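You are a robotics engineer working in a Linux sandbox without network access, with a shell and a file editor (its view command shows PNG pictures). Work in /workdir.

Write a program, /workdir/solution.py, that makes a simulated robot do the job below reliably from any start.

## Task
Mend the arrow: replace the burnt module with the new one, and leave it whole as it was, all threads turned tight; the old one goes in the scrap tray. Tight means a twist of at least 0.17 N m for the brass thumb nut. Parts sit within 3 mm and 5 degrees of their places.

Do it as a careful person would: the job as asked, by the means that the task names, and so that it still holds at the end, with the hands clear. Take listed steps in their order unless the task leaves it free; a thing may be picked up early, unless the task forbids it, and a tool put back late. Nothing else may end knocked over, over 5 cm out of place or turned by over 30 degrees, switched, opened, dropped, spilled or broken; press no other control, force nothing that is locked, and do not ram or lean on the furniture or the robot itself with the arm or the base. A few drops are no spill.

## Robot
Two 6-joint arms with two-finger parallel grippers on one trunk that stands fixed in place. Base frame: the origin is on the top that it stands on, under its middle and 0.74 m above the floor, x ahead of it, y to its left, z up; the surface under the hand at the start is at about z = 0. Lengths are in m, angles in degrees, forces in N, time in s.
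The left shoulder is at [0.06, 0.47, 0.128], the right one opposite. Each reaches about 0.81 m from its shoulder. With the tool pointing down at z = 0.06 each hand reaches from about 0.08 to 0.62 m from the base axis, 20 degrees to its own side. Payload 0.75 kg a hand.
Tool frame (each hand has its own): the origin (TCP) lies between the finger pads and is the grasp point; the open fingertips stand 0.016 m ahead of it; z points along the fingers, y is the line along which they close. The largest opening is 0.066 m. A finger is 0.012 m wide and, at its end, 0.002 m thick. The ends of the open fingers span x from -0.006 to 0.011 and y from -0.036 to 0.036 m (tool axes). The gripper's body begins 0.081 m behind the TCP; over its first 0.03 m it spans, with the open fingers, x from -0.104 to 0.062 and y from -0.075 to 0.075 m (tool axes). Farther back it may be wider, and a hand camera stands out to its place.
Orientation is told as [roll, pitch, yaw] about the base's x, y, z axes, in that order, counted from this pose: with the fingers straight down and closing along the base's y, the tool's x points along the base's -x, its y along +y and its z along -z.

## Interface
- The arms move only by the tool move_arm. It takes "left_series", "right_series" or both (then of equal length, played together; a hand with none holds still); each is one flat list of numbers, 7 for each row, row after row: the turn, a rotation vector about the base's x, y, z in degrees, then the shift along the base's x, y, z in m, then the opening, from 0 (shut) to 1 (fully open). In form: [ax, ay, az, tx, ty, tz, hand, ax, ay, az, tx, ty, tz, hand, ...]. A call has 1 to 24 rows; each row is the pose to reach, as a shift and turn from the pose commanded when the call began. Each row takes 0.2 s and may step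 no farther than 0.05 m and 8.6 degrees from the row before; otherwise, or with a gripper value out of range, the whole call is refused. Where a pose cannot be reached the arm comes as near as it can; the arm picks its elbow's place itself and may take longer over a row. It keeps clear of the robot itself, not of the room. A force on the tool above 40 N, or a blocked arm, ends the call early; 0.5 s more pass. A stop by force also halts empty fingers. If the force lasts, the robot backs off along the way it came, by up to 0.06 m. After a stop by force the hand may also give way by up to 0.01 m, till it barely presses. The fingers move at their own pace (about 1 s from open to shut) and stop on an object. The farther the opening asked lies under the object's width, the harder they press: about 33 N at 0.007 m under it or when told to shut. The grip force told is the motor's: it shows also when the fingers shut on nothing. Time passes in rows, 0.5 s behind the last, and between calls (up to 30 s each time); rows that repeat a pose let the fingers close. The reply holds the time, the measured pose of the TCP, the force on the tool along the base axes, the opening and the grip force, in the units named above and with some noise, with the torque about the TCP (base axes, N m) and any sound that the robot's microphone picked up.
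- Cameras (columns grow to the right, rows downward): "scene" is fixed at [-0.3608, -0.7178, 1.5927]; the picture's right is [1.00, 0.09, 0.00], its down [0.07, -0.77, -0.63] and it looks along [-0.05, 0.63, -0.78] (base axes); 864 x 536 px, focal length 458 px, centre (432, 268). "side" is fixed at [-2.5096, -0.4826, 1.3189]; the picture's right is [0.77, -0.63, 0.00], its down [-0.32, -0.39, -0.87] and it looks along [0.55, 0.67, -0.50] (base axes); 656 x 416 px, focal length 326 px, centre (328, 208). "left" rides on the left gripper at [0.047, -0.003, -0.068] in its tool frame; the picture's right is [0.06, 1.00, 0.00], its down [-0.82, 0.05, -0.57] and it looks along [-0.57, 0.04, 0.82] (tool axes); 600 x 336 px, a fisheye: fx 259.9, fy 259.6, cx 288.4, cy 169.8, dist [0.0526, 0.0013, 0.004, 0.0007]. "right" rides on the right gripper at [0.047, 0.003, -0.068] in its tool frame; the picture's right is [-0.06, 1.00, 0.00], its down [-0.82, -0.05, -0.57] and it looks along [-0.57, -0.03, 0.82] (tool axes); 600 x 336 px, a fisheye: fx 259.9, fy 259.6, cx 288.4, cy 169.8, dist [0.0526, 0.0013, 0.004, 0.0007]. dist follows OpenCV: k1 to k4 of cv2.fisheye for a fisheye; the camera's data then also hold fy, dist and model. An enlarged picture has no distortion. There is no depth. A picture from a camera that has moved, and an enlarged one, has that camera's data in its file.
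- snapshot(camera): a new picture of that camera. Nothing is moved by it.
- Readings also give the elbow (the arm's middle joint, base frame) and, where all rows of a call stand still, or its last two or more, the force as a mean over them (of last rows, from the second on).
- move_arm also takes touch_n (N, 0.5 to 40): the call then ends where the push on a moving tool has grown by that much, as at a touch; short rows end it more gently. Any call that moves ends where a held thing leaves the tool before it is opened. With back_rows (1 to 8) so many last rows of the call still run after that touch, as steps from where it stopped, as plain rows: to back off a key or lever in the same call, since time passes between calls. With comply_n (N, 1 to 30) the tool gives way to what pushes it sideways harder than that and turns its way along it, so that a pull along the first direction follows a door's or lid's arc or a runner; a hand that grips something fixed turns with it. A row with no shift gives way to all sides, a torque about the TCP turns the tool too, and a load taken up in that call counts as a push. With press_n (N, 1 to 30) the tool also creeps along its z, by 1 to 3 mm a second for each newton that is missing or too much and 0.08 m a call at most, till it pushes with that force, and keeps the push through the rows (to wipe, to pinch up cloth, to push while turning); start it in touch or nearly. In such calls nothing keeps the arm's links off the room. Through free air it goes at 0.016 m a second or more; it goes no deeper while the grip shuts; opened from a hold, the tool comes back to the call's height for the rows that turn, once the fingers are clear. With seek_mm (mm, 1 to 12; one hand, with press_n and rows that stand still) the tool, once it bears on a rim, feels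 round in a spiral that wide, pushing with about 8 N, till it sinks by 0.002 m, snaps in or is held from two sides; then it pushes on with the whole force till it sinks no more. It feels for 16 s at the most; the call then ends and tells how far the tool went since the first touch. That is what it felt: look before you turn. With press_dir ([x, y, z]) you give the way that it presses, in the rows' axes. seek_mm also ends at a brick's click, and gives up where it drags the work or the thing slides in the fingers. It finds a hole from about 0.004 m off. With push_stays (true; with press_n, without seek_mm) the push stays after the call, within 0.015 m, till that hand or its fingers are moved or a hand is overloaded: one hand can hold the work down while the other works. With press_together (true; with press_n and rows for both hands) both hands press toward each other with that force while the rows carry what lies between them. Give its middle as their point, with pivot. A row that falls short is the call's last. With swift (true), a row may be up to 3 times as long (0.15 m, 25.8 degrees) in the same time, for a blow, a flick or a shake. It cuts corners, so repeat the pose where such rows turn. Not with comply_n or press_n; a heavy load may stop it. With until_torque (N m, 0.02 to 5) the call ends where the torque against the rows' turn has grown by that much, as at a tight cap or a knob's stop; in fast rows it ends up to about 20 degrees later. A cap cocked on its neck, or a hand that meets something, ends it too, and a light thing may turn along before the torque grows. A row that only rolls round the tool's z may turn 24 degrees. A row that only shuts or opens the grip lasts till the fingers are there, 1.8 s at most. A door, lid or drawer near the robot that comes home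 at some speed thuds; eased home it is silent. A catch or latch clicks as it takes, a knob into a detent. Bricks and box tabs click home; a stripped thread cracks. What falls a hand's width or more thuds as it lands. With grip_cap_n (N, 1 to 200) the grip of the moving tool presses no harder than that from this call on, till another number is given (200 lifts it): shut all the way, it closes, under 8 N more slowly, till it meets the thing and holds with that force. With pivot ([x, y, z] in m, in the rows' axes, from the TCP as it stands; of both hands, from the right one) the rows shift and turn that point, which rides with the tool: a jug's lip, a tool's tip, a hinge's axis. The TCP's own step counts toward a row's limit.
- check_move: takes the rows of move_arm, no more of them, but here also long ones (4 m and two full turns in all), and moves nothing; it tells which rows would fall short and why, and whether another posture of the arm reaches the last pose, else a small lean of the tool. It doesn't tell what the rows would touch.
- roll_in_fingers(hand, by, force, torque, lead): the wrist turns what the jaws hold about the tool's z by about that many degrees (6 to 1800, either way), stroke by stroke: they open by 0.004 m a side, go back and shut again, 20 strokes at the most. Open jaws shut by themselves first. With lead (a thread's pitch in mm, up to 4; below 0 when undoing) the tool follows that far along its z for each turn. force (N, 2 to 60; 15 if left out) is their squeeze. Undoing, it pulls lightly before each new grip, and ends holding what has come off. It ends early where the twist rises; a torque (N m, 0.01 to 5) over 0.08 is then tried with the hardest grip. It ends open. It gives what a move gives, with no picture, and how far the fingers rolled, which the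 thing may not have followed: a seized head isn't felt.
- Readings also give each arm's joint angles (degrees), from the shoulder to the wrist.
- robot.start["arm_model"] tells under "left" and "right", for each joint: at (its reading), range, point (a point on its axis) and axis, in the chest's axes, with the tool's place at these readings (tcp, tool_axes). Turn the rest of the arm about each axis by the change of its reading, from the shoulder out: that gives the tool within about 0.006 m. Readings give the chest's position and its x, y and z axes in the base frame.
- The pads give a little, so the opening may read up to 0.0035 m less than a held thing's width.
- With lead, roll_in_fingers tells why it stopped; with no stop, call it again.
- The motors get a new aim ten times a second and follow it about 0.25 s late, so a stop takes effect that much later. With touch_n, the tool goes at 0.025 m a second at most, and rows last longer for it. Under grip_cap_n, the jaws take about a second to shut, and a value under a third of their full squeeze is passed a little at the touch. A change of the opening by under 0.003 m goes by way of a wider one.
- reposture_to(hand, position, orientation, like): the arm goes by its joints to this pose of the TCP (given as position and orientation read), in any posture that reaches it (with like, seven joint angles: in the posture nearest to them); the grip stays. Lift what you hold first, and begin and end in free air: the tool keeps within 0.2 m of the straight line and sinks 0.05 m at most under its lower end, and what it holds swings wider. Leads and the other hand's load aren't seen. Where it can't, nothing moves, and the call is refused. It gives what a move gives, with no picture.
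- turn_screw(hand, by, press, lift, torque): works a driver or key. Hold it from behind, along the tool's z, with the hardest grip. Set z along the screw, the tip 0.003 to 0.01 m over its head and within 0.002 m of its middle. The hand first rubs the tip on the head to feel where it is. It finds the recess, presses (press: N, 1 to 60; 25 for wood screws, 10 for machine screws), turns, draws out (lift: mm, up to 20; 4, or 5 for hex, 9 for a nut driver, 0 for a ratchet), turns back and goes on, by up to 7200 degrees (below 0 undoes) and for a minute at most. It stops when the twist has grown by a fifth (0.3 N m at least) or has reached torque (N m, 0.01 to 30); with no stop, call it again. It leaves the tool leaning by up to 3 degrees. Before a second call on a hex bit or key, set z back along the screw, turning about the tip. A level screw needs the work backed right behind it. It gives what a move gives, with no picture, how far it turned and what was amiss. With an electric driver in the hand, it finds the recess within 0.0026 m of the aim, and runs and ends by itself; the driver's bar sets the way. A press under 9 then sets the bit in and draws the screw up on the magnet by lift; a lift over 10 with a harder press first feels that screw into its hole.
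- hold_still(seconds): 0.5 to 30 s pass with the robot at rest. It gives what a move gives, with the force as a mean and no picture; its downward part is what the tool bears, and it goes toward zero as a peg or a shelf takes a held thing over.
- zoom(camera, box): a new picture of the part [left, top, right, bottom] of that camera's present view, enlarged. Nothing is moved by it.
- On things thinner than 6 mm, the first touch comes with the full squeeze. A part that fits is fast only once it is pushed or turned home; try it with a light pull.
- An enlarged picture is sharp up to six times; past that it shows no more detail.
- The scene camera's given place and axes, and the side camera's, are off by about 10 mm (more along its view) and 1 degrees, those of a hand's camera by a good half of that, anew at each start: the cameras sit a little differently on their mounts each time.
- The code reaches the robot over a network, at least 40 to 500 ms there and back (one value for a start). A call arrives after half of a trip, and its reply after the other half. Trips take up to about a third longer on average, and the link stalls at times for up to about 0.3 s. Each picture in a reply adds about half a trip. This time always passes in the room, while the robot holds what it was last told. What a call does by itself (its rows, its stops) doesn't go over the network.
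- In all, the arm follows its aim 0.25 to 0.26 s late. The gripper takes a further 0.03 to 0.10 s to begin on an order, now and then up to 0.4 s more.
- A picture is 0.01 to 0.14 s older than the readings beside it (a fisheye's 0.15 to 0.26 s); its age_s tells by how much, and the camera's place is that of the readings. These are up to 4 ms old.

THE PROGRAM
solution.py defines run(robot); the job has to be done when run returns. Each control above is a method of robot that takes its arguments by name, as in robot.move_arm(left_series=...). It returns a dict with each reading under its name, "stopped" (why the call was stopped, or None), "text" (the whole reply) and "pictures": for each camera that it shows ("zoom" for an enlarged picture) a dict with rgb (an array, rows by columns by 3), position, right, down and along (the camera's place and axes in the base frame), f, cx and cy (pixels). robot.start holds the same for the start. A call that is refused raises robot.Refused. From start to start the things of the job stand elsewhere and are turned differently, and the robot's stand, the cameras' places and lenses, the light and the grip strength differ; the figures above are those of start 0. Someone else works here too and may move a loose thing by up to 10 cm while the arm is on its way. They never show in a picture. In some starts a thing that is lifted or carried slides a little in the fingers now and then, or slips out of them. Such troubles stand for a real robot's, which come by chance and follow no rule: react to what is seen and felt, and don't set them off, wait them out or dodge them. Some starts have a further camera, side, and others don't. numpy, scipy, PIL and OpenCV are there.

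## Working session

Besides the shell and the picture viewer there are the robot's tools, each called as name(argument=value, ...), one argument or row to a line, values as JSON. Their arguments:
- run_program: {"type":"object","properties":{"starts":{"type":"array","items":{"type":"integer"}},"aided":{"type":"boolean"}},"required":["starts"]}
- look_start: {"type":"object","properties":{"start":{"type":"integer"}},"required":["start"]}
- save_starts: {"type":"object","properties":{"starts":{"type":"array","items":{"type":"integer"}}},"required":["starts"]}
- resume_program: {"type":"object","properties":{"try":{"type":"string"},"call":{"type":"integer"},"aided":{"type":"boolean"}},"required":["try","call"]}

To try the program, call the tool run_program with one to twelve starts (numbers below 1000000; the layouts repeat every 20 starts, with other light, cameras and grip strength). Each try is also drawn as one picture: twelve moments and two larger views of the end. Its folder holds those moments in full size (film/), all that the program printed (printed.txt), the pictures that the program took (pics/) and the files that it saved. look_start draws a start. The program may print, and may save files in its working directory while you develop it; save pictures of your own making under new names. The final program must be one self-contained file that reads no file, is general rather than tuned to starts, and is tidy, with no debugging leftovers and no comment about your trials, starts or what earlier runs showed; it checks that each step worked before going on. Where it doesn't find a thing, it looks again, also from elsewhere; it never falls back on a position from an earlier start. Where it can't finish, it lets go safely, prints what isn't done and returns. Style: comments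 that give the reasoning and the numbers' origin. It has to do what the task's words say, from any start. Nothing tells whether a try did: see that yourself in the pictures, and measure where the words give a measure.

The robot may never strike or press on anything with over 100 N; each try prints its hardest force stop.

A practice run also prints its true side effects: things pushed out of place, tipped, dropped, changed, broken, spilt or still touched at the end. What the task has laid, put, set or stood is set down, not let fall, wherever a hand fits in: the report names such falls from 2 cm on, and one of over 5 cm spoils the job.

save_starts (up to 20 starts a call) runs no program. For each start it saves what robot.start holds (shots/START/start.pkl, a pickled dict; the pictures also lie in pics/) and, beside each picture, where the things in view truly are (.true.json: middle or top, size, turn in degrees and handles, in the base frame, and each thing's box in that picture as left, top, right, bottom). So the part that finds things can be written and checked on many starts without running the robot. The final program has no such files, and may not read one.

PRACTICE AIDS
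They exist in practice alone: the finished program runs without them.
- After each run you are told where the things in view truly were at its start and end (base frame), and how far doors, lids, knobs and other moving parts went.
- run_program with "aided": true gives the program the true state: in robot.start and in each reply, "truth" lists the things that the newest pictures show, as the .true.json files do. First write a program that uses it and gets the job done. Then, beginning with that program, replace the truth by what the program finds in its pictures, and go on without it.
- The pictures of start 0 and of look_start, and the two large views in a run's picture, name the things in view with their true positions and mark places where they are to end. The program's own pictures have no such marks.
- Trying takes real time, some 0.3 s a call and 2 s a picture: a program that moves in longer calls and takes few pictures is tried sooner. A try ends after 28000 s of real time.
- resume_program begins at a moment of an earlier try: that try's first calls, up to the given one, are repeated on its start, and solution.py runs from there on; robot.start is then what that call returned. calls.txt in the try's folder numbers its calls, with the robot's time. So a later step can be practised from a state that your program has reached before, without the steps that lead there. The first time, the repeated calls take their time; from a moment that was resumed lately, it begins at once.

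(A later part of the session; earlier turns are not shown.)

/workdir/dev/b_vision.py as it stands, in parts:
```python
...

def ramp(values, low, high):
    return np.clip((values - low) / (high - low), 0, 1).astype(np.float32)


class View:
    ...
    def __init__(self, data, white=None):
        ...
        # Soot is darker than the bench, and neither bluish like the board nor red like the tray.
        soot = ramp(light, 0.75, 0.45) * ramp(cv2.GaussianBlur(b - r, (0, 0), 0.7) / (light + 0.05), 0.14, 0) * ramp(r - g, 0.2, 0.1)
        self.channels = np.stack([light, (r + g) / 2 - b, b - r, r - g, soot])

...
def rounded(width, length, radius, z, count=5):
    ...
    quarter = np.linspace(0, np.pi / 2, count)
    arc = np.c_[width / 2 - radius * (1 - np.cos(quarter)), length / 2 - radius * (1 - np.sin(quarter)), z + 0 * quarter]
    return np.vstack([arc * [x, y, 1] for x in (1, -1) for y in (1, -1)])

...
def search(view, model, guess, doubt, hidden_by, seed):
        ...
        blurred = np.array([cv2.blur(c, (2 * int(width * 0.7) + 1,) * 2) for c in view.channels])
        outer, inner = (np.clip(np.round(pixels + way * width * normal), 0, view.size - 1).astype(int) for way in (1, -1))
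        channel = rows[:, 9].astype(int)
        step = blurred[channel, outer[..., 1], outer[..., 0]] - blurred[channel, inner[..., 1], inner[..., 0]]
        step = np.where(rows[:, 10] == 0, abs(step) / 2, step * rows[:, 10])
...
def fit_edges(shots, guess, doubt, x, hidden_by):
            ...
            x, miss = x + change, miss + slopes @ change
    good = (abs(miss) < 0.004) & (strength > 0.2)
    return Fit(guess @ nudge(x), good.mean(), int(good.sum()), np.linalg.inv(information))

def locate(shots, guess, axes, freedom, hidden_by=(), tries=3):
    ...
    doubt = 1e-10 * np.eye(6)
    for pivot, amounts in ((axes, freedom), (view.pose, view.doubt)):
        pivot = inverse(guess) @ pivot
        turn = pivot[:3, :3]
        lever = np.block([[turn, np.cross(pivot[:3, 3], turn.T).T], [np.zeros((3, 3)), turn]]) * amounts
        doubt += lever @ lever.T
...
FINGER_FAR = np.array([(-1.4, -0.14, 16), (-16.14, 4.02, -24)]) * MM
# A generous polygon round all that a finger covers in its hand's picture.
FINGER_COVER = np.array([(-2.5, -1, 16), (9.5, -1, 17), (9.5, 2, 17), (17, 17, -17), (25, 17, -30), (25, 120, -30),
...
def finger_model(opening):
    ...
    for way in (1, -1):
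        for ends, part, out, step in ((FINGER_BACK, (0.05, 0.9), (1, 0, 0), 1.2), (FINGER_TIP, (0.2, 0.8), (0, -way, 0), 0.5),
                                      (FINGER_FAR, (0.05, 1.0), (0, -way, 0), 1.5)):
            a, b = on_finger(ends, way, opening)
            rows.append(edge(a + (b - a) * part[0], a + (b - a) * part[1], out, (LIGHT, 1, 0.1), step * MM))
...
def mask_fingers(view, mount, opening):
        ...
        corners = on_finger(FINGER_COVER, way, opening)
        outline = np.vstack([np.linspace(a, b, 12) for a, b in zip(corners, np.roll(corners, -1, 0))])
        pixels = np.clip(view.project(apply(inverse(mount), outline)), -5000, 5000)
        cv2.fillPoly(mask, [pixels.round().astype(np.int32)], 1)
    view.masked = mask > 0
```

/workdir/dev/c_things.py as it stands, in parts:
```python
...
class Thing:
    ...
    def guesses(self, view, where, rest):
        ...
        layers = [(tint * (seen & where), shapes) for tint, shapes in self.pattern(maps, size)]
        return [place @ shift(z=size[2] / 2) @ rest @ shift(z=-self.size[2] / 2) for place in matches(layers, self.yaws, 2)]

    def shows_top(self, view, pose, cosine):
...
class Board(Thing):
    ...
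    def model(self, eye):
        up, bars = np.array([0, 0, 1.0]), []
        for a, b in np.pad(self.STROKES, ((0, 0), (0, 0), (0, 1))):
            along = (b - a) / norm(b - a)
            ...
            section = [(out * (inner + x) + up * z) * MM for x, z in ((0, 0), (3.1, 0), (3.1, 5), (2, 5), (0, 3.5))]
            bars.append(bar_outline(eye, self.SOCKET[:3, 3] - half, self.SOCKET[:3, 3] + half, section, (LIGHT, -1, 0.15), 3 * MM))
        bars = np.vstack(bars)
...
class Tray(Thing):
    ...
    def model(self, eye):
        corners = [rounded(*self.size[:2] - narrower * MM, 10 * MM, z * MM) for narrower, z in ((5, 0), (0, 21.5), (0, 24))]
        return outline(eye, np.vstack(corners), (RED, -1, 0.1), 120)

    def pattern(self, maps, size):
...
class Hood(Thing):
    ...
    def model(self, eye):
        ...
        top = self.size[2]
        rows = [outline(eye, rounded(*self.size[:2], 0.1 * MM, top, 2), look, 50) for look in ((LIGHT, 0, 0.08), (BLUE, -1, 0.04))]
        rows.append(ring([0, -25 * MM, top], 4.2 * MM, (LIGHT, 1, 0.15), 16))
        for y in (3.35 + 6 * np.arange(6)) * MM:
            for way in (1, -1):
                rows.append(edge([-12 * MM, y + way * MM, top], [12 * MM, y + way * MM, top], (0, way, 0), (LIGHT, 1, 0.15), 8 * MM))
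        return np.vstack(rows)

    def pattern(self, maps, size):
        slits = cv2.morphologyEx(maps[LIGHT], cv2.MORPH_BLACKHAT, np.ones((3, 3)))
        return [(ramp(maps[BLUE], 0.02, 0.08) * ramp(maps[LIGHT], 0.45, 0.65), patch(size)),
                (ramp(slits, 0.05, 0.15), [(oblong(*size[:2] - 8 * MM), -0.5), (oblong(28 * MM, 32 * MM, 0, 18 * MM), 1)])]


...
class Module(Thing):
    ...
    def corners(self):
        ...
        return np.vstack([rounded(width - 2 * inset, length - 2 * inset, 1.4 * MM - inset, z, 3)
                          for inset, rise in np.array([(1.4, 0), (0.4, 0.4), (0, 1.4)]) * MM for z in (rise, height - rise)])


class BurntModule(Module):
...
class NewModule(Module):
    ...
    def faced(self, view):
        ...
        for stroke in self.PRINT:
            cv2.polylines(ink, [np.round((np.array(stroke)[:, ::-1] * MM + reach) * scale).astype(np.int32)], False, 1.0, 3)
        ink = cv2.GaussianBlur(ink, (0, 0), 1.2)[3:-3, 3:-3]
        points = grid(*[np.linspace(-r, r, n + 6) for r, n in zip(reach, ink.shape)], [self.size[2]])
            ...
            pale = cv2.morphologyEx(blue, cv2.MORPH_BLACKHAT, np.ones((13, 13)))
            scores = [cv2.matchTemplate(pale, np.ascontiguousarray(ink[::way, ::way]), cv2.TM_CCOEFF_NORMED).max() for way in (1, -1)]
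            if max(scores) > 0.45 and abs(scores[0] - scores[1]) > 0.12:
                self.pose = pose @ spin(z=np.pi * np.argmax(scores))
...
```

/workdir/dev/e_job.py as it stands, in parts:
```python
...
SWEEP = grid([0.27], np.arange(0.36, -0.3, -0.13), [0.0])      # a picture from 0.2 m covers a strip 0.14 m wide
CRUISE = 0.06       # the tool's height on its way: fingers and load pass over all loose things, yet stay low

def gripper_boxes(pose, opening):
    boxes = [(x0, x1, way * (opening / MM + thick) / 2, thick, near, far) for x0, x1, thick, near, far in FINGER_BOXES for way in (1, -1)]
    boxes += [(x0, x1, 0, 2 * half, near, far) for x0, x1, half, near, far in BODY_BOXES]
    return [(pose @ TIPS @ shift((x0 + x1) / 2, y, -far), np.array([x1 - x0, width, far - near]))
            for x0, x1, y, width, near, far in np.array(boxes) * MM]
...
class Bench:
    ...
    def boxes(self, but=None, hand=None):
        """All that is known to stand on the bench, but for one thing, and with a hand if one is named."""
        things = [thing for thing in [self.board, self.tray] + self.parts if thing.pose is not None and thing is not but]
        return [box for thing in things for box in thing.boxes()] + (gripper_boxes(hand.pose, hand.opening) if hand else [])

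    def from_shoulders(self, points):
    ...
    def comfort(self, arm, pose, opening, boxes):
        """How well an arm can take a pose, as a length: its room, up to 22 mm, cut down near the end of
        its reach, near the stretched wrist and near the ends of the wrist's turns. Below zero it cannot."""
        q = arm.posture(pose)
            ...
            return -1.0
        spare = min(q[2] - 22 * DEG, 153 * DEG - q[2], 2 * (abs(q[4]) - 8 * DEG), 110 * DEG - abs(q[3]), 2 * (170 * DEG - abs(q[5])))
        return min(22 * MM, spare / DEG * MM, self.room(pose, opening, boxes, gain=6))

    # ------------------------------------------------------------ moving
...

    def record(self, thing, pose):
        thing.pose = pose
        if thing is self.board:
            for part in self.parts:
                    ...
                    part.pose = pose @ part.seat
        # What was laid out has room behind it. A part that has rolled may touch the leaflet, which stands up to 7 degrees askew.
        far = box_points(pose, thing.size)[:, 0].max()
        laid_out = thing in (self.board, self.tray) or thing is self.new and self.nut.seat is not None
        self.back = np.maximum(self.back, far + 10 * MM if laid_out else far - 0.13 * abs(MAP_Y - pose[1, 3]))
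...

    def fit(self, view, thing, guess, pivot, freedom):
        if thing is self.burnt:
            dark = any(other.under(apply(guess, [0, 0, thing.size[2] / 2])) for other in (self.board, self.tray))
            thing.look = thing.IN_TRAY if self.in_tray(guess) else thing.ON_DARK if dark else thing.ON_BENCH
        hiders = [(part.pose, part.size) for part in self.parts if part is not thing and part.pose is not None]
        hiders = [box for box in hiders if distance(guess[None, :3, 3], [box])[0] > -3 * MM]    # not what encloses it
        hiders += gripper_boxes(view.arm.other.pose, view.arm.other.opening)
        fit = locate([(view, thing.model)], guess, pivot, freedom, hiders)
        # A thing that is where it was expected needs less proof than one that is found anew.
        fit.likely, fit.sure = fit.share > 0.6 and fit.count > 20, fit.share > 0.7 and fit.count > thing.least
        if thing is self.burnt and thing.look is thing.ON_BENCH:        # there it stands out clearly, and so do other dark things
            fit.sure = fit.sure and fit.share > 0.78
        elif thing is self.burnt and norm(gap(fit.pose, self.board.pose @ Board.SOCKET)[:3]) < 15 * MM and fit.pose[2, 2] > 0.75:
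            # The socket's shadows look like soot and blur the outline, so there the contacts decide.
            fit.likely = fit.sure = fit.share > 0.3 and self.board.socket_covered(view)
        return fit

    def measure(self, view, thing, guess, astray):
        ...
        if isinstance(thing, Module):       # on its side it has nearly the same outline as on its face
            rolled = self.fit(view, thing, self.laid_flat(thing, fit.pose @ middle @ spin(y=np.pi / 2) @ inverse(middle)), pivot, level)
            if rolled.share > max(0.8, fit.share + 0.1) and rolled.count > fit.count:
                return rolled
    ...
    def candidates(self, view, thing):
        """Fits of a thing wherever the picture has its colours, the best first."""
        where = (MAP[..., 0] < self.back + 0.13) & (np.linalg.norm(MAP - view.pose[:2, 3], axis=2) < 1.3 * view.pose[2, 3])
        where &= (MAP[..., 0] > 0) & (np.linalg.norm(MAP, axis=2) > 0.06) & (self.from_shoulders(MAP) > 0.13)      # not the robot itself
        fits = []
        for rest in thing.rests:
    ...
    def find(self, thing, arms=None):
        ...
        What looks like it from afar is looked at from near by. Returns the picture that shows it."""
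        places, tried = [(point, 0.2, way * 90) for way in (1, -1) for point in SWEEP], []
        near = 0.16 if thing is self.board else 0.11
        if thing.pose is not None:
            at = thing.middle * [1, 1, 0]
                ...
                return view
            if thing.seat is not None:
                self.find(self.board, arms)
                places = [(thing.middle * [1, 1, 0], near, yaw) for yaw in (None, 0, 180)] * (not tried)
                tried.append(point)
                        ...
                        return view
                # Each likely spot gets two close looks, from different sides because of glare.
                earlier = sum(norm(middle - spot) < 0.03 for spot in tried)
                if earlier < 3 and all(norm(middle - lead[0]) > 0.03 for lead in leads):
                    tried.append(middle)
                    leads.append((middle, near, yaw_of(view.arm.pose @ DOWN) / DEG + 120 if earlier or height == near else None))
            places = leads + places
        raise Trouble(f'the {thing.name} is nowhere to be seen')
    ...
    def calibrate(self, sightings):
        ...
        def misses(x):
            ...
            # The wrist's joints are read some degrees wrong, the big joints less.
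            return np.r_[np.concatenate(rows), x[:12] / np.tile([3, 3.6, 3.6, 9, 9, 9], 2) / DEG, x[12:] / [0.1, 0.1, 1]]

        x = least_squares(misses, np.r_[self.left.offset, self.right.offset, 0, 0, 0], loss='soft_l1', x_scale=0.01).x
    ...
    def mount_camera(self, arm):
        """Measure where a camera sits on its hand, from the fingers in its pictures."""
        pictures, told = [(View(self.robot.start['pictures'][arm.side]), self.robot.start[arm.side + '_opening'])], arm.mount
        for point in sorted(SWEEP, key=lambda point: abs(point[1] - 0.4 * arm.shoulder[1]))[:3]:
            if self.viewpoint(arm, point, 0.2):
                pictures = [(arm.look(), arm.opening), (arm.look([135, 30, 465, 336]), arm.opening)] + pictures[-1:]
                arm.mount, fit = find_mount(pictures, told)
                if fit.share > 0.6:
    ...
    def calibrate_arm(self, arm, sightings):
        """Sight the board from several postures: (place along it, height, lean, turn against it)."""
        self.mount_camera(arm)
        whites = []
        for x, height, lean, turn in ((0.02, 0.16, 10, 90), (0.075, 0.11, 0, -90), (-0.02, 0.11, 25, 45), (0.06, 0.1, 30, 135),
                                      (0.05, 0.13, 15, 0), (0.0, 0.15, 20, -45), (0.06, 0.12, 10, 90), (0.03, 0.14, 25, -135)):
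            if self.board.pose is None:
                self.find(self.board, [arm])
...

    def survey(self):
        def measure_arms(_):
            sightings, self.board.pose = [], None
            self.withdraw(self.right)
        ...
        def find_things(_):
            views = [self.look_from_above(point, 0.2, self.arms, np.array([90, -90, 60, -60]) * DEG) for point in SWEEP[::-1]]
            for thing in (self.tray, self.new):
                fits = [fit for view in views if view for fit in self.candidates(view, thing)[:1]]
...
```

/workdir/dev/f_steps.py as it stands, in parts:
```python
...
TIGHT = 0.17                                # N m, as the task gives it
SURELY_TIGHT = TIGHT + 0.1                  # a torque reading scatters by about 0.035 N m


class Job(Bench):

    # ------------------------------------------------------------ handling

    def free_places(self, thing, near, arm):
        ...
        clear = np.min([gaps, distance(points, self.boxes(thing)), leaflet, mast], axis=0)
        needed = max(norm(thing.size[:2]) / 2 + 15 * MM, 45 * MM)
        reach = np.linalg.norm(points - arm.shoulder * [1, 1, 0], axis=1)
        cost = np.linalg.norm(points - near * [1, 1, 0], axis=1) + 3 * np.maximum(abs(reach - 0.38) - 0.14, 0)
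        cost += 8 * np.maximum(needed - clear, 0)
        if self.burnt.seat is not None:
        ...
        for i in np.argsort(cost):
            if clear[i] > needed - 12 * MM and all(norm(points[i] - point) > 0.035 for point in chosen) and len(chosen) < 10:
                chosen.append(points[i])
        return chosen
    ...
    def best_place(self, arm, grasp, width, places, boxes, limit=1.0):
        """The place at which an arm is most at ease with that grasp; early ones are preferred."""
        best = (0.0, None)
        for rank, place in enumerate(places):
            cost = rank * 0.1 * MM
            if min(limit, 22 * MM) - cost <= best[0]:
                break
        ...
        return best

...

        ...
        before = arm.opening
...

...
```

```bash
cd /workdir/dev; mkdir -p bak4; cp [a-f]_*.py devwrap.py bak4/; python3 - <<'E'
exec(open('sub.py').read())
s=open('a_base.py').read()
open('a_base.py','w').write('''"""Mend the arrow sign: thumb nut off, hood off, burnt module into the scrap tray, new module in, hood on, nut tight.

The arms read their pose some millimetres and degrees wrong, and a part has about a millimetre of play on its seat. So
the program first measures the cameras' mounts and the joints' zero errors, and from then on steers by the hand cameras:
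it fits edge models of the things to the pictures, and lines a part up with its seat within one picture. It looks again
just before each grasp, and checks each grasp and each placing by the fingers' opening, by sound, by twist or in a
picture. After a slip, or if a thing has been moved, it searches for the thing and takes that step again.

Lengths are in metres and angles in radians, unless a comment says otherwise.
"""
'''+s)
B='b_vision.py'
sub(B,'''        soot = ramp(light, 0.75, 0.45) * ramp(cv2.GaussianBlur(b - r, (0, 0), 0.7) / (light + 0.05), 0.14, 0) * ramp(r - g, 0.2, 0.1)
''','''        bluish = cv2.GaussianBlur(b - r, (0, 0), 0.7) / (light + 0.05)
        soot = ramp(light, 0.75, 0.45) * ramp(bluish, 0.14, 0) * ramp(r - g, 0.2, 0.1)
''')
sub(B,'''        for ends, part, out, step in ((FINGER_BACK, (0.05, 0.9), (1, 0, 0), 1.2), (FINGER_TIP, (0.2, 0.8), (0, -way, 0), 0.5),
''','''        for ends, part, out, step in ((FINGER_BACK, (0.05, 0.9), (1, 0, 0), 1.2),
                                      (FINGER_TIP, (0.2, 0.8), (0, -way, 0), 0.5),
''')
sub(B,'''    arc = np.c_[width / 2 - radius * (1 - np.cos(quarter)), length / 2 - radius * (1 - np.sin(quarter)), z + 0 * quarter]
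''','''    arc = [width / 2 - radius, length / 2 - radius, z] + radius * np.c_[np.cos(quarter), np.sin(quarter), 0 * quarter]
''')
sub(B,'''        outer, inner = (np.clip(np.round(pixels + way * width * normal), 0, view.size - 1).astype(int) for way in (1, -1))
''','''        outer, inner = (np.clip(np.round(pixels + way * width * normal), 0, view.size - 1).astype(int)
                        for way in (1, -1))
''')
sub(B,'''    good = (abs(miss) < 0.004) & (strength > 0.2)
''','''    good = (abs(miss) < 0.004) & (strength > 0.2)       # that is one pixel of a hand camera
''')
sub(B,'''        outline = np.vstack([np.linspace(a, b, 12) for a, b in zip(corners, np.roll(corners, -1, 0))])
        pixels = np.clip(view.project(apply(inverse(mount), outline)), -5000, 5000)
''','''        border = np.vstack([np.linspace(a, b, 12) for a, b in zip(corners, np.roll(corners, -1, 0))])
        pixels = np.clip(view.project(apply(inverse(mount), border)), -5000, 5000)
''')
sub(B,'''    for pivot, amounts in ((axes, freedom), (view.pose, view.doubt)):''','''    for pivot, sigmas in ((axes, freedom), (view.pose, view.doubt)):''')
sub(B,'''[np.zeros((3, 3)), turn]]) * amounts''','''[np.zeros((3, 3)), turn]]) * sigmas''')
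sub(B,'''def ramp(values, low, high):
''','''def ramp(values, low, high):
    """0 at `low`, 1 at `high`. All limits on colours are shares of the bench's brightness, and lie
    between the values that a thing and its surroundings have in the pictures."""
''')
C='c_things.py'
sub(C,'''        return [place @ shift(z=size[2] / 2) @ rest @ shift(z=-self.size[2] / 2) for place in matches(layers, self.yaws, 2)]
''','''        lying = shift(z=size[2] / 2) @ rest @ shift(z=-self.size[2] / 2)
        return [place @ lying for place in matches(layers, self.yaws, 2)]
''')
sub(C,'''        up, bars = np.array([0, 0, 1.0]), []
''','''        """The outlines of the arrow's strokes, of the socket's frame and of the plate."""
        up, socket, bars = np.array([0, 0, 1.0]), self.SOCKET[:3, 3], []
''')
sub(C,'''bar_outline(eye, self.SOCKET[:3, 3] - half, self.SOCKET[:3, 3] + half, section''','''bar_outline(eye, socket - half, socket + half, section''')
sub(C,'''        corners = [rounded(*self.size[:2] - narrower * MM, 10 * MM, z * MM) for narrower, z in ((5, 0), (0, 21.5), (0, 24))]
''','''        corners = [rounded(*self.size[:2] - narrower * MM, 10 * MM, z * MM)
                   for narrower, z in ((5, 0), (0, 21.5), (0, 24))]
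''')
sub(C,'''        rows = [outline(eye, rounded(*self.size[:2], 0.1 * MM, top, 2), look, 50) for look in ((LIGHT, 0, 0.08), (BLUE, -1, 0.04))]
''','''        rim = rounded(*self.size[:2], 0.1 * MM, top, 2)
        rows = [outline(eye, rim, look, 50) for look in ((LIGHT, 0, 0.08), (BLUE, -1, 0.04))]
''')
sub(C,'''        for y in (3.35 + 6 * np.arange(6)) * MM:
            for way in (1, -1):
                rows.append(edge([-12 * MM, y + way * MM, top], [12 * MM, y + way * MM, top], (0, way, 0), (LIGHT, 1, 0.15), 8 * MM))
''','''        for slit, way in product(range(6), (1, -1)):
            y = (3.35 + 6 * slit + way) * MM
            rows.append(edge([-12 * MM, y, top], [12 * MM, y, top], (0, way, 0), (LIGHT, 1, 0.15), 8 * MM))
''')
sub(C,'''        return [(ramp(maps[BLUE], 0.02, 0.08) * ramp(maps[LIGHT], 0.45, 0.65), patch(size)),
                (ramp(slits, 0.05, 0.15), [(oblong(*size[:2] - 8 * MM), -0.5), (oblong(28 * MM, 32 * MM, 0, 18 * MM), 1)])]
''','''        slitted = [(oblong(*size[:2] - 8 * MM), -0.5), (oblong(28 * MM, 32 * MM, 0, 18 * MM), 1)]
        return [(ramp(maps[BLUE], 0.02, 0.08) * ramp(maps[LIGHT], 0.45, 0.65), patch(size)),
                (ramp(slits, 0.05, 0.15), slitted)]
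''')
sub(C,'''                          for inset, rise in np.array([(1.4, 0), (0.4, 0.4), (0, 1.4)]) * MM for z in (rise, height - rise)])
''','''                          for inset, rise in np.array([(1.4, 0), (0.4, 0.4), (0, 1.4)]) * MM
                          for z in (rise, height - rise)])
''')
sub(C,'''            cv2.polylines(ink, [np.round((np.array(stroke)[:, ::-1] * MM + reach) * scale).astype(np.int32)], False, 1.0, 3)
''','''            cells = np.round((np.array(stroke)[:, ::-1] * MM + reach) * scale).astype(np.int32)
            cv2.polylines(ink, [cells], False, 1.0, 3)
''')
sub(C,'''            scores = [cv2.matchTemplate(pale, np.ascontiguousarray(ink[::way, ::way]), cv2.TM_CCOEFF_NORMED).max() for way in (1, -1)]
''','''            scores = [cv2.matchTemplate(pale, ink[::way, ::way].copy(), cv2.TM_CCOEFF_NORMED).max() for way in (1, -1)]
''')
J='e_job.py'
sub(J,'''    boxes = [(x0, x1, way * (opening / MM + thick) / 2, thick, near, far) for x0, x1, thick, near, far in FINGER_BOXES for way in (1, -1)]
''','''    boxes = [(x0, x1, way * (opening / MM + thick) / 2, thick, near, far)
             for x0, x1, thick, near, far in FINGER_BOXES for way in (1, -1)]
''')
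sub(J,'''        things = [thing for thing in [self.board, self.tray] + self.parts if thing.pose is not None and thing is not but]
        return [box for thing in things for box in thing.boxes()] + (gripper_boxes(hand.pose, hand.opening) if hand else [])
''','''        things = [self.board, self.tray] + self.parts
        boxes = [box for thing in things if thing.pose is not None and thing is not but for box in thing.boxes()]
        return boxes + (gripper_boxes(hand.pose, hand.opening) if hand else [])
''')
sub(J,'''        spare = min(q[2] - 22 * DEG, 153 * DEG - q[2], 2 * (abs(q[4]) - 8 * DEG), 110 * DEG - abs(q[3]), 2 * (170 * DEG - abs(q[5])))
        return min(22 * MM, spare / DEG * MM, self.room(pose, opening, boxes, gain=6))
''','''        elbow, twist, pitch, roll = abs(q[2:]) / DEG
        spare = min(elbow - 22, 153 - elbow, 110 - twist, 2 * (pitch - 8), 2 * (170 - roll))
        return min(AMPLE, spare * MM, self.room(pose, opening, boxes, gain=6))
''')
sub(J,'''        """How well an arm can take a pose, as a length: its room, up to 22 mm, cut down near the end of
''','''        """How well an arm can take a pose, as a length: its room, up to AMPLE, cut down near the end of
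''')
sub(J,'''CRUISE = 0.06 ''','''AMPLE = 22 * MM     # room enough for a hand: twice what a move can stray
CRUISE = 0.06 ''')
sub(J,'''        # What was laid out has room behind it. A part that has rolled may touch the leaflet, which stands up to 7 degrees askew.
''','''        # What was laid out has room behind it. A part that has rolled may touch the leaflet,
        # which stands up to 7 degrees askew.
''')
sub(J,'''    def record(self, thing, pose):
''','''    def record(self, thing, pose):
        """Note where a thing is, and what follows from that for the parts on it and for the leaflet."""
''')
sub(J,'''        if thing is self.burnt and thing.look is thing.ON_BENCH:        # there it stands out clearly, and so do other dark things
            fit.sure = fit.sure and fit.share > 0.78
        elif thing is self.burnt and norm(gap(fit.pose, self.board.pose @ Board.SOCKET)[:3]) < 15 * MM and fit.pose[2, 2] > 0.75:
            # The socket's shadows look like soot and blur the outline, so there the contacts decide.
            fit.likely = fit.sure = fit.share > 0.3 and self.board.socket_covered(view)
        return fit
''','''        if thing is self.burnt:
            if thing.look is thing.ON_BENCH:        # there it stands out clearly, and so do other dark things
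                fit.sure = fit.sure and fit.share > 0.78
            elif norm(gap(fit.pose, self.board.pose @ Board.SOCKET)[:3]) < 15 * MM and fit.pose[2, 2] > 0.75:
                # The socket's shadows look like soot and blur the outline, so there the contacts decide.
                fit.likely = fit.sure = fit.share > 0.3 and self.board.socket_covered(view)
        return fit
''')
sub(J,'''    def fit(self, view, thing, guess, pivot, freedom):
''','''    def fit(self, view, thing, guess, pivot, freedom):
        """Fit a thing's model to a picture, and judge the fit as `likely` and as `sure`."""
''')
sub(J,'''            rolled = self.fit(view, thing, self.laid_flat(thing, fit.pose @ middle @ spin(y=np.pi / 2) @ inverse(middle)), pivot, level)
''','''            on_side = self.laid_flat(thing, fit.pose @ middle @ spin(y=np.pi / 2) @ inverse(middle))
            rolled = self.fit(view, thing, on_side, pivot, level)
''')
sub(J,'''        where = (MAP[..., 0] < self.back + 0.13) & (np.linalg.norm(MAP - view.pose[:2, 3], axis=2) < 1.3 * view.pose[2, 3])
        where &= (MAP[..., 0] > 0) & (np.linalg.norm(MAP, axis=2) > 0.06) & (self.from_shoulders(MAP) > 0.13)      # not the robot itself
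''','''        where = np.linalg.norm(MAP - view.pose[:2, 3], axis=2) < 1.3 * view.pose[2, 3]      # not at a grazing angle
        where &= (MAP[..., 0] > 0) & (MAP[..., 0] < self.back + 0.13)                       # not far up the leaflet
        where &= (np.linalg.norm(MAP, axis=2) > 0.06) & (self.from_shoulders(MAP) > 0.13)   # not the robot itself
''')
sub(J,'''        places, tried = [(point, 0.2, way * 90) for way in (1, -1) for point in SWEEP], []
        near = 0.16 if thing is self.board else 0.11
''','''        # A place to look at is a point, the hand's height over it, and the hand's yaw in degrees (None for any).
        places, tried = [(point, 0.2, way * 90) for way in (1, -1) for point in SWEEP], []
        near = 0.16 if thing is self.board else 0.11        # from this height it shows whole between the fingers
''')
sub(J,'''            if thing.seat is not None:
                self.find(self.board, arms)
''','''            if thing.seat is not None:      # it goes where the board goes
                self.find(self.board, arms)
''')
sub(J,'''                # Each likely spot gets two close looks, from different sides because of glare.
''','''                # Each likely spot gets up to three close looks, from different sides because of glare.
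''')
sub(J,'''                    leads.append((middle, near, yaw_of(view.arm.pose @ DOWN) / DEG + 120 if earlier or height == near else None))
''','''                    aside = yaw_of(view.arm.pose @ DOWN) / DEG + 120
                    leads.append((middle, near, aside if earlier or height == near else None))
''')
sub(J,'''            return np.r_[np.concatenate(rows), x[:12] / np.tile([3, 3.6, 3.6, 9, 9, 9], 2) / DEG, x[12:] / [0.1, 0.1, 1]]
''','''            return np.concatenate(rows + [x[:12] / np.tile([3, 3.6, 3.6, 9, 9, 9], 2) / DEG, x[12:] / [0.1, 0.1, 1]])
''')
sub(J,'''        pictures, told = [(View(self.robot.start['pictures'][arm.side]), self.robot.start[arm.side + '_opening'])], arm.mount
''','''        start, told = self.robot.start, arm.mount
        pictures = [(View(start['pictures'][arm.side]), start[arm.side + '_opening'])]
''')
sub(J,'''                pictures = [(arm.look(), arm.opening), (arm.look([135, 30, 465, 336]), arm.opening)] + pictures[-1:]
''','''                pictures = [(arm.look(box), arm.opening) for box in (None, FINGER_BOX)] + pictures[-1:]
''')
sub(J,'''        """Sight the board from several postures: (place along it, height, lean, turn against it)."""
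        self.mount_camera(arm)
        whites = []
        for x, height, lean, turn in ((0.02, 0.16, 10, 90), (0.075, 0.11, 0, -90), (-0.02, 0.11, 25, 45), (0.06, 0.1, 30, 135),
                                      (0.05, 0.13, 15, 0), (0.0, 0.15, 20, -45), (0.06, 0.12, 10, 90), (0.03, 0.14, 25, -135)):
''','''        """Sight the board from four postures, which is enough to tell an arm's six zero errors apart."""
        self.mount_camera(arm)
        whites = []
        for x, height, lean, turn in SIGHTS:
''')
sub(J,'''AMPLE = 22''','''# Ways to sight the board that differ in all joints: the place along it, the hand's height, and its lean
# and its turn against the board in degrees.
SIGHTS = [(0.02, 0.16, 10, 90), (0.075, 0.11, 0, -90), (-0.02, 0.11, 25, 45), (0.06, 0.1, 30, 135),
          (0.05, 0.13, 15, 0), (0.0, 0.15, 20, -45), (0.06, 0.12, 10, 90), (0.03, 0.14, 25, -135)]
AMPLE = 22''')
sub(B,'''# A generous polygon''','''FINGER_BOX = [135, 30, 465, 336]        # the part of a hand's picture that shows those edges
# A generous polygon''')
s=open(B).read().replace('FINGER_BOX =','FINGER_ZOOM ='); open(B,'w').write(s)
sub(J,'(None, FINGER_BOX)','(None, FINGER_ZOOM)')
sub(J,'''            views = [self.look_from_above(point, 0.2, self.arms, np.array([90, -90, 60, -60]) * DEG) for point in SWEEP[::-1]]
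''','''            yaws = np.array([90, -90, 60, -60]) * DEG       # the picture's long side lies across the sweep
            views = [self.look_from_above(point, 0.2, self.arms, yaws) for point in SWEEP[::-1]]
''')
sub(J,'''    def survey(self):
''','''    def survey(self):
        """Measure both arms against the board, then find the tray, the new module and the bare bench."""
''')
F='f_steps.py'
sub(F,'''            if clear[i] > needed - 12 * MM and all(norm(points[i] - point) > 0.035 for point in chosen) and len(chosen) < 10:
''','''            if len(chosen) < 10 and clear[i] > needed - 12 * MM and all(norm(points[i] - p) > 0.035 for p in chosen):
''')
sub(F,'''        best = (0.0, None)
        for rank, place in enumerate(places):
            cost = rank * 0.1 * MM
            if min(limit, 22 * MM) - cost <= best[0]:
                break
            best = max(best, (min(limit, self.access(arm, place @ grasp, width + SPREAD, boxes)) - cost, place), key=lambda b: b[0])
        return best
''','''        best, choice = 0.0, None
        for rank, place in enumerate(places):
            cost = rank * 0.1 * MM
            if min(limit, AMPLE) - cost <= best:
                break
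            if (score := min(limit, self.access(arm, place @ grasp, width + SPREAD, boxes)) - cost) > best:
                best, choice = score, place
        return best, choice
''')
sub(F,'''"""The place at which an arm is most at ease with that grasp; early ones are preferred."""''','''"""The score and the place at which an arm is most at ease with that grasp; early ones are preferred."""''')
sub(F,'''if 22 * MM - cost > best and''','''if AMPLE - cost > best and''')
sub(F,'''        # No corner may stand high: what it could have stayed on, a guide rib or the socket's frame, is 3 mm high or more.
        if off is None or norm(off[:2]) > 2.5 * MM or abs(off[5]) > 4 * DEG or off[2] + abs(off[3:5]) @ thing.size[1::-1] / 2 > 2 * MM:
            raise Trouble(f'the {thing.name} does not sit on its seat')
''','''        if off is None or norm(off[:2]) > 2.5 * MM or abs(off[5]) > 4 * DEG:        # the task allows 3 mm and 5 degrees
            raise Trouble(f'the {thing.name} does not sit on its seat')
        if off[2] + abs(off[3:5]) @ thing.size[1::-1] / 2 > 2 * MM:     # on a guide rib, a corner stands 3 mm high
            raise Trouble(f'the {thing.name} stands high on its seat')
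''')
sub(F,'''        free = [self.room(self.board.pose @ self.nut_grasp(angle), 45 * MM, boxes, gain=6) > 12 * MM for angle in angles]
''','''        poses = [self.board.pose @ self.nut_grasp(angle) for angle in angles]
        free = [self.room(pose, 45 * MM, boxes, gain=6) > 12 * MM for pose in poses]
''')
sub(F,'''            risen = (height if height < Nut.THREAD - 1.7 * MM else max(risen, height)) + Nut.PITCH * abs(end - start) / TURN
''','''            risen = height if height < Nut.THREAD - 1.7 * MM else max(risen, height)
            risen += Nut.PITCH * abs(end - start) / TURN
''')
sub(F,'''            # The tips, whose middle is 3.5 mm off the tool's axis, go between the hood's guide rib and the board's edge.
            hold = leaning([0.112, y, Board.size[2]], heading * DEG, 35 * DEG, (heading + yaw) * DEG) @ inverse(TIPS @ shift(3.5 * MM))
''','''            # The tips, whose middle is 3.5 mm off the tool's axis, go between the guide rib and the board's edge.
            tips = leaning([0.112, y, Board.size[2]], heading * DEG, 35 * DEG, (heading + yaw) * DEG)
            hold = tips @ inverse(TIPS @ shift(3.5 * MM))
''')
sub(F,'''            right.set_down(right.pose[2, 3] - (self.board.pose @ hold)[2, 3] - 4 * MM)     # a corner of the tip touches first
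            right.press(13)
''','''            # A corner of the leaning tip touches first. The push is well over the socket's hold of about 8 N.
            right.set_down(right.pose[2, 3] - (self.board.pose @ hold)[2, 3] - 4 * MM)
            right.press(13)
''')
sub(F,'''                    arm.set_down(arm.load.middle[2] - apply(self.laid_flat(arm.load, arm.load.pose), [0, 0, arm.load.size[2] / 2])[2])
''','''                    lying = self.laid_flat(arm.load, arm.load.pose)
                    arm.set_down(arm.load.middle[2] - apply(lying, [0, 0, arm.load.size[2] / 2])[2])
''')
sub(F,'''STEPS = [(Job.survey, 'finding the things'), (Job.undo_nut, 'taking off the thumb nut'), (Job.lift_hood, 'taking off the hood'),
         (Job.scrap_module, 'putting the burnt module in the scrap tray'), (Job.fit_module, 'fitting the new module'),
         (Job.fit_hood, 'putting the hood back'), (Job.fit_nut, 'tightening the thumb nut'), (Job.clear_hands, 'clearing the hands')]
''','''STEPS = [(Job.survey, 'finding the things'),
         (Job.undo_nut, 'taking off the thumb nut'),
         (Job.lift_hood, 'taking off the hood'),
         (Job.scrap_module, 'putting the burnt module in the scrap tray'),
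         (Job.fit_module, 'fitting the new module'),
         (Job.fit_hood, 'putting the hood back'),
         (Job.fit_nut, 'tightening the thumb nut'),
         (Job.clear_hands, 'clearing the hands')]
''')
E
./mk.sh final; awk 'length>120{print FNR": "$0}' ../solution.py; python3 unused.py; grep -ah "press left -" ../runs/045*/trace.txt | awk '{print $4}' | sort -n | uniq -c
```

```text
1951 ../solution.py
unused ['_', 'run']
faced {'view'}
      8 -6
     13 -4
     13 -2
```

```bash
cd /workdir/dev; python3 - <<'E'
exec(open('sub.py').read())
F='f_steps.py'
sub(F,"The push is well over the socket's hold of about 8 N.","The push is twice the pull that frees a module.")
sub(F,'''class Job(Bench):

''','''class Job(Bench):
    """The handling of the parts, and the steps of the job. The left hand does all the work on the sign."""

''')
sub(F,'''        needed = max(norm(thing.size[:2]) / 2 + 15 * MM, 45 * MM)
''','''        needed = max(norm(thing.size[:2]) / 2 + 15 * MM, 45 * MM)       # the open fingers stand out by 36 mm
''')
sub(F,'''        cost = np.linalg.norm(points - near * [1, 1, 0], axis=1) + 3 * np.maximum(abs(reach - 0.38) - 0.14, 0)
''','''        # From 0.24 to 0.52 m off its shoulder, a hand can point down and still turn and lean freely.
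        cost = np.linalg.norm(points - near * [1, 1, 0], axis=1) + 3 * np.maximum(abs(reach - 0.38) - 0.14, 0)
''')
sub(F,'''    def grip(self, arm, thing, width):
''','''    def grip(self, arm, thing, width):
        """Shut the fingers, and check by their opening that they have the thing."""
''')
sub(F,'''    def pick(self, thing, arm, grasp, width, opening):
''','''    def pick(self, thing, arm, grasp, width, opening):
        """Grip a loose thing, lift it, and measure how it hangs in the fingers."""
''')
sub(F,'''    def lower_onto(self, arm, place):
''','''    def lower_onto(self, arm, place):
        """Lower the load until it bears, let go and rise. Tells if it is then seen to lie there."""
''')
sub(F,'''        for _ in range(7):
            if thing.seat is None''','''        for _ in range(7):      # enough to tip a thing over twice and to pass it from hand to hand
            if thing.seat is None''')
sub(F,'''    def park(self, thing):
''','''    def park(self, thing):
        """Take a part off the sign and lay it on the bench near by."""
''')
sub(F,'''        arm, grasp = self.left, Board.NUT @ shift(z=21 * MM) @ DOWN
''','''        arm, grasp = self.left, Board.NUT @ shift(z=5 * MM) @ DOWN @ inverse(TIPS)      # the tips clear the hood by 5 mm
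''')
sub(F,'''        for _ in range(int(12 * TURN / abs(end - start))):
''','''        for _ in range(int(12 * TURN / abs(end - start))):      # twice the turns that the thread has
''')
sub(F,'''    def tray_places(self):
''','''    def tray_places(self):
        """Poses for the burnt module in the middle of the tray, those that need least turning first."""
''')
sub(F,'''    def scrap_module(self):
''','''    def scrap_module(self):
        """Pull the burnt module and lay it in the tray; by way of the bench, if only the other hand gets there."""
''')
sub(F,'''    def fit_module(self):
''','''    def fit_module(self):
        """Press the new module into the socket, with its print the same way round as the old one's."""
''')
sub(F,'''            self.lower_into(arm, Board.SOCKET, 20 * MM, 5 * MM)
''','''            self.lower_into(arm, Board.SOCKET, 20 * MM, 5 * MM)     # the socket's frame is 5 mm high
''')
sub(F,'''    def fit_hood(self):
        def put(arm):
            self.lower_into(arm, Board.HOOD, 47 * MM, 7 * MM)
''','''    def fit_hood(self):
        """Lower the hood over the stud, and between its guide ribs."""
        def put(arm):
            # The stud stands 35 mm over the board, and 7 mm of it go through the hood's hole.
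            self.lower_into(arm, Board.HOOD, 47 * MM, 7 * MM)
''')
sub(F,'''    def fit_nut(self):
''','''    def fit_nut(self):
        """Set the nut on the stud's end, start the thread with one stroke, then run it down and tighten it."""
''')
sub(F,'''            self.nut.seat = shift(z=-0.8 * MM) @ free
''','''            self.nut.seat = shift(z=-abs(end - start) / TURN * Nut.PITCH) @ free
''')
sub(F,'''SURELY_TIGHT = TIGHT + 0.1                  # a torque reading scatters by about 0.035 N m
''','''SURELY_TIGHT = TIGHT + 0.1                  # a torque reading scatters by about 0.035 N m
BEARING = 0.15                              # a twist that a nut which runs freely does not reach
''')
s=open(F).read()
s=s.replace('until_torque=0.15','until_torque=BEARING').replace('pulls.append(0.15)','pulls.append(BEARING)').replace('max(twists, default=0) > 0.15','max(twists, default=0) > BEARING')
open(F,'w').write(s)
E
./mk.sh final; awk 'length>120{print FNR": "$0}' ../solution.py; python3 unused.py; grep -n "0\.15" f_steps.py; cat dry.py | head -60
```

```text
1964 ../solution.py
1656:         arm, grasp = self.left, Board.NUT @ shift(z=5 * MM) @ DOWN @ inverse(TIPS)      # the tips clear the hood by 5 mm
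unused ['run', '_']
faced {'view'}
9:BEARING = 0.15                              # a twist that a nut which runs freely does not reach
# planning-only dry run on the true layouts: arms teleport, vision tells the truth
exec(open('/workdir/dev/off.py').read())
import sys,time,json,types,traceback
class R(Start):
    Refused=KeyError
def upd(a):
    if a.load: a.load.pose=a.pose@a.held
def follow(a,path,wait=2):
    a.q=path[-1]; a.opening=a.grip*FULL_OPENING if not a.load else a.opening; upd(a)
def set_down(a,d): a.move(shift(z=-d)@a.pose)
def press(a,f):
    if f<0: a.rise(.004)
def roll(a,angle,*x,**k): a.q=a.q+ROLL*angle; upd(a); return False
def set_grip(a,o,f=0):
    a.grip=min(1,o/FULL_OPENING); a.opening=o
    if o: a.load=None
Arm.follow,Arm.set_down,Arm.press,Arm.roll,Arm.set_grip=follow,set_down,press,roll,set_grip
Arm.ease=lambda a:None; Arm.look=lambda a:types.SimpleNamespace(arm=a); Arm.settle=lambda a,g,*x:a.move(g)
class Dry(Job):
    log=[]
    def see(s,v,t): return True
    def see_load(s,v): return True
    def find(s,t,arms=None):
        if not any(s.viewpoint(a,t.middle*[1,1,0],.11) for a in sorted(arms or s.arms,key=lambda arm:norm(t.middle-arm.shoulder)-.12*(arm is s.left))): raise Trouble('no view of '+t.name)
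    def grip(s,arm,t,w):
        arm.opening=w; arm.load,arm.held,arm.width=t,inverse(arm.pose)@t.pose,w; s.log.append(f'{t.name[:4]}:{arm.side[0]}{np.degrees(np.arccos(-arm.pose[2,2])):.0f}')
    def off_seat(s,*a): return np.zeros(6)
    def unscrew(s):
        a=s.left; s.find(s.nut,[a]); st,en=s.stroke(); s.log.append(f'stroke{abs(en-st)/DEG:.0f}')
        s.approach(a,s.nut,inverse(Board.NUT)@s.nut_grasp(st),Nut.size[0]+SPREAD); s.grip(a,s.nut,Nut.size[0]); a.roll(en-st); s.nut.seat=None; a.rise(.022); return a
    def screw_down(s,*a): return .3
    def latched(s): return True
    def over_seat(s,arm,seat):
        o=gap(inverse(s.board.pose)@arm.pose@arm.held,seat); return o
def setup(k,T,moves={}):
    j=Dry(R(k)); j.log=[]
    for a in j.arms: a.calibrated=True
    T=dict(T); T.update(moves)
    j.record(j.board,T['arrow sign board']); j.record(j.tray,T['scrap tray']); j.record(j.new,T['new module'])
    j.bare=(MAP[...,0]<.40)&(MAP[...,0]>.03)&(MAP[...,1]>-.24)&(MAP[...,1]<.42)
    j.bare&=distance(np.pad(MAP.reshape(-1,2),((0,0),(0,1))),j.boxes()).reshape(j.bare.shape)>.003
    return j
if __name__=='__main__':
  LAY=layouts()
  for k in map(int,sys.argv[1:]):
    t=time.process_time(); j=setup(k,LAY[k])
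    try:
        for a in j.arms: j.withdraw(a)
        for f,w in STEPS[1:]: getattr(j,f.__name__)(); j.log.append('|')
    except Trouble as e: j.log.append('FAIL '+str(e))
    print(k,' '.join(j.log),f'{time.process_time()-t:.0f}s',flush=True)
```

```bash
cd /workdir/dev; python3 - <<'E'
exec(open('sub.py').read())
sub('f_steps.py',"@ inverse(TIPS)      # the tips clear the hood by 5 mm","@ inverse(TIPS)     # the tips clear the hood by 5 mm")
E
./mk.sh final; awk 'length>120{print FNR": "$0}' ../solution.py; (timeout 500 python3 dry.py 0 3 6 7 > dry0.txt 2>&1 & timeout 500 python3 dry.py 9 11 15 18 > dry1.txt 2>&1; wait); cat dry0.txt dry1.txt; ./mk.sh ""
```

```text
1964 ../solution.py
0 stroke290 thum:l0 | hood:l0 | burn:l30 | new :l0 | hood:l0 | thum:l0 | | 9s
3 stroke290 thum:l0 | hood:l0 | burn:l30 | new :l40 | hood:l0 | thum:l0 | | 9s
6 stroke290 thum:l0 | hood:l0 | burn:l20 burn:r0 | new :r0 new :l0 | hood:l0 | thum:l0 | | 11s
7 stroke290 thum:l0 | hood:l0 | burn:l30 | new :l30 | hood:l0 | thum:l0 | | 8s
9 stroke290 thum:l0 | hood:l0 | burn:l30 | new :r0 new :l0 | hood:l0 | thum:l0 | | 9s
11 stroke290 thum:l0 | hood:l0 | burn:l30 | new :r30 new :l0 | hood:l0 | thum:l0 | | 11s
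15 stroke230 thum:l0 | hood:l0 | burn:l30 | new :l15 new :l0 | hood:l0 | thum:l0 | | 8s
18 stroke290 thum:l0 | hood:l0 | burn:l30 | new :l0 | hood:l0 | thum:l0 | | 10s
2081 ../solution.py
```

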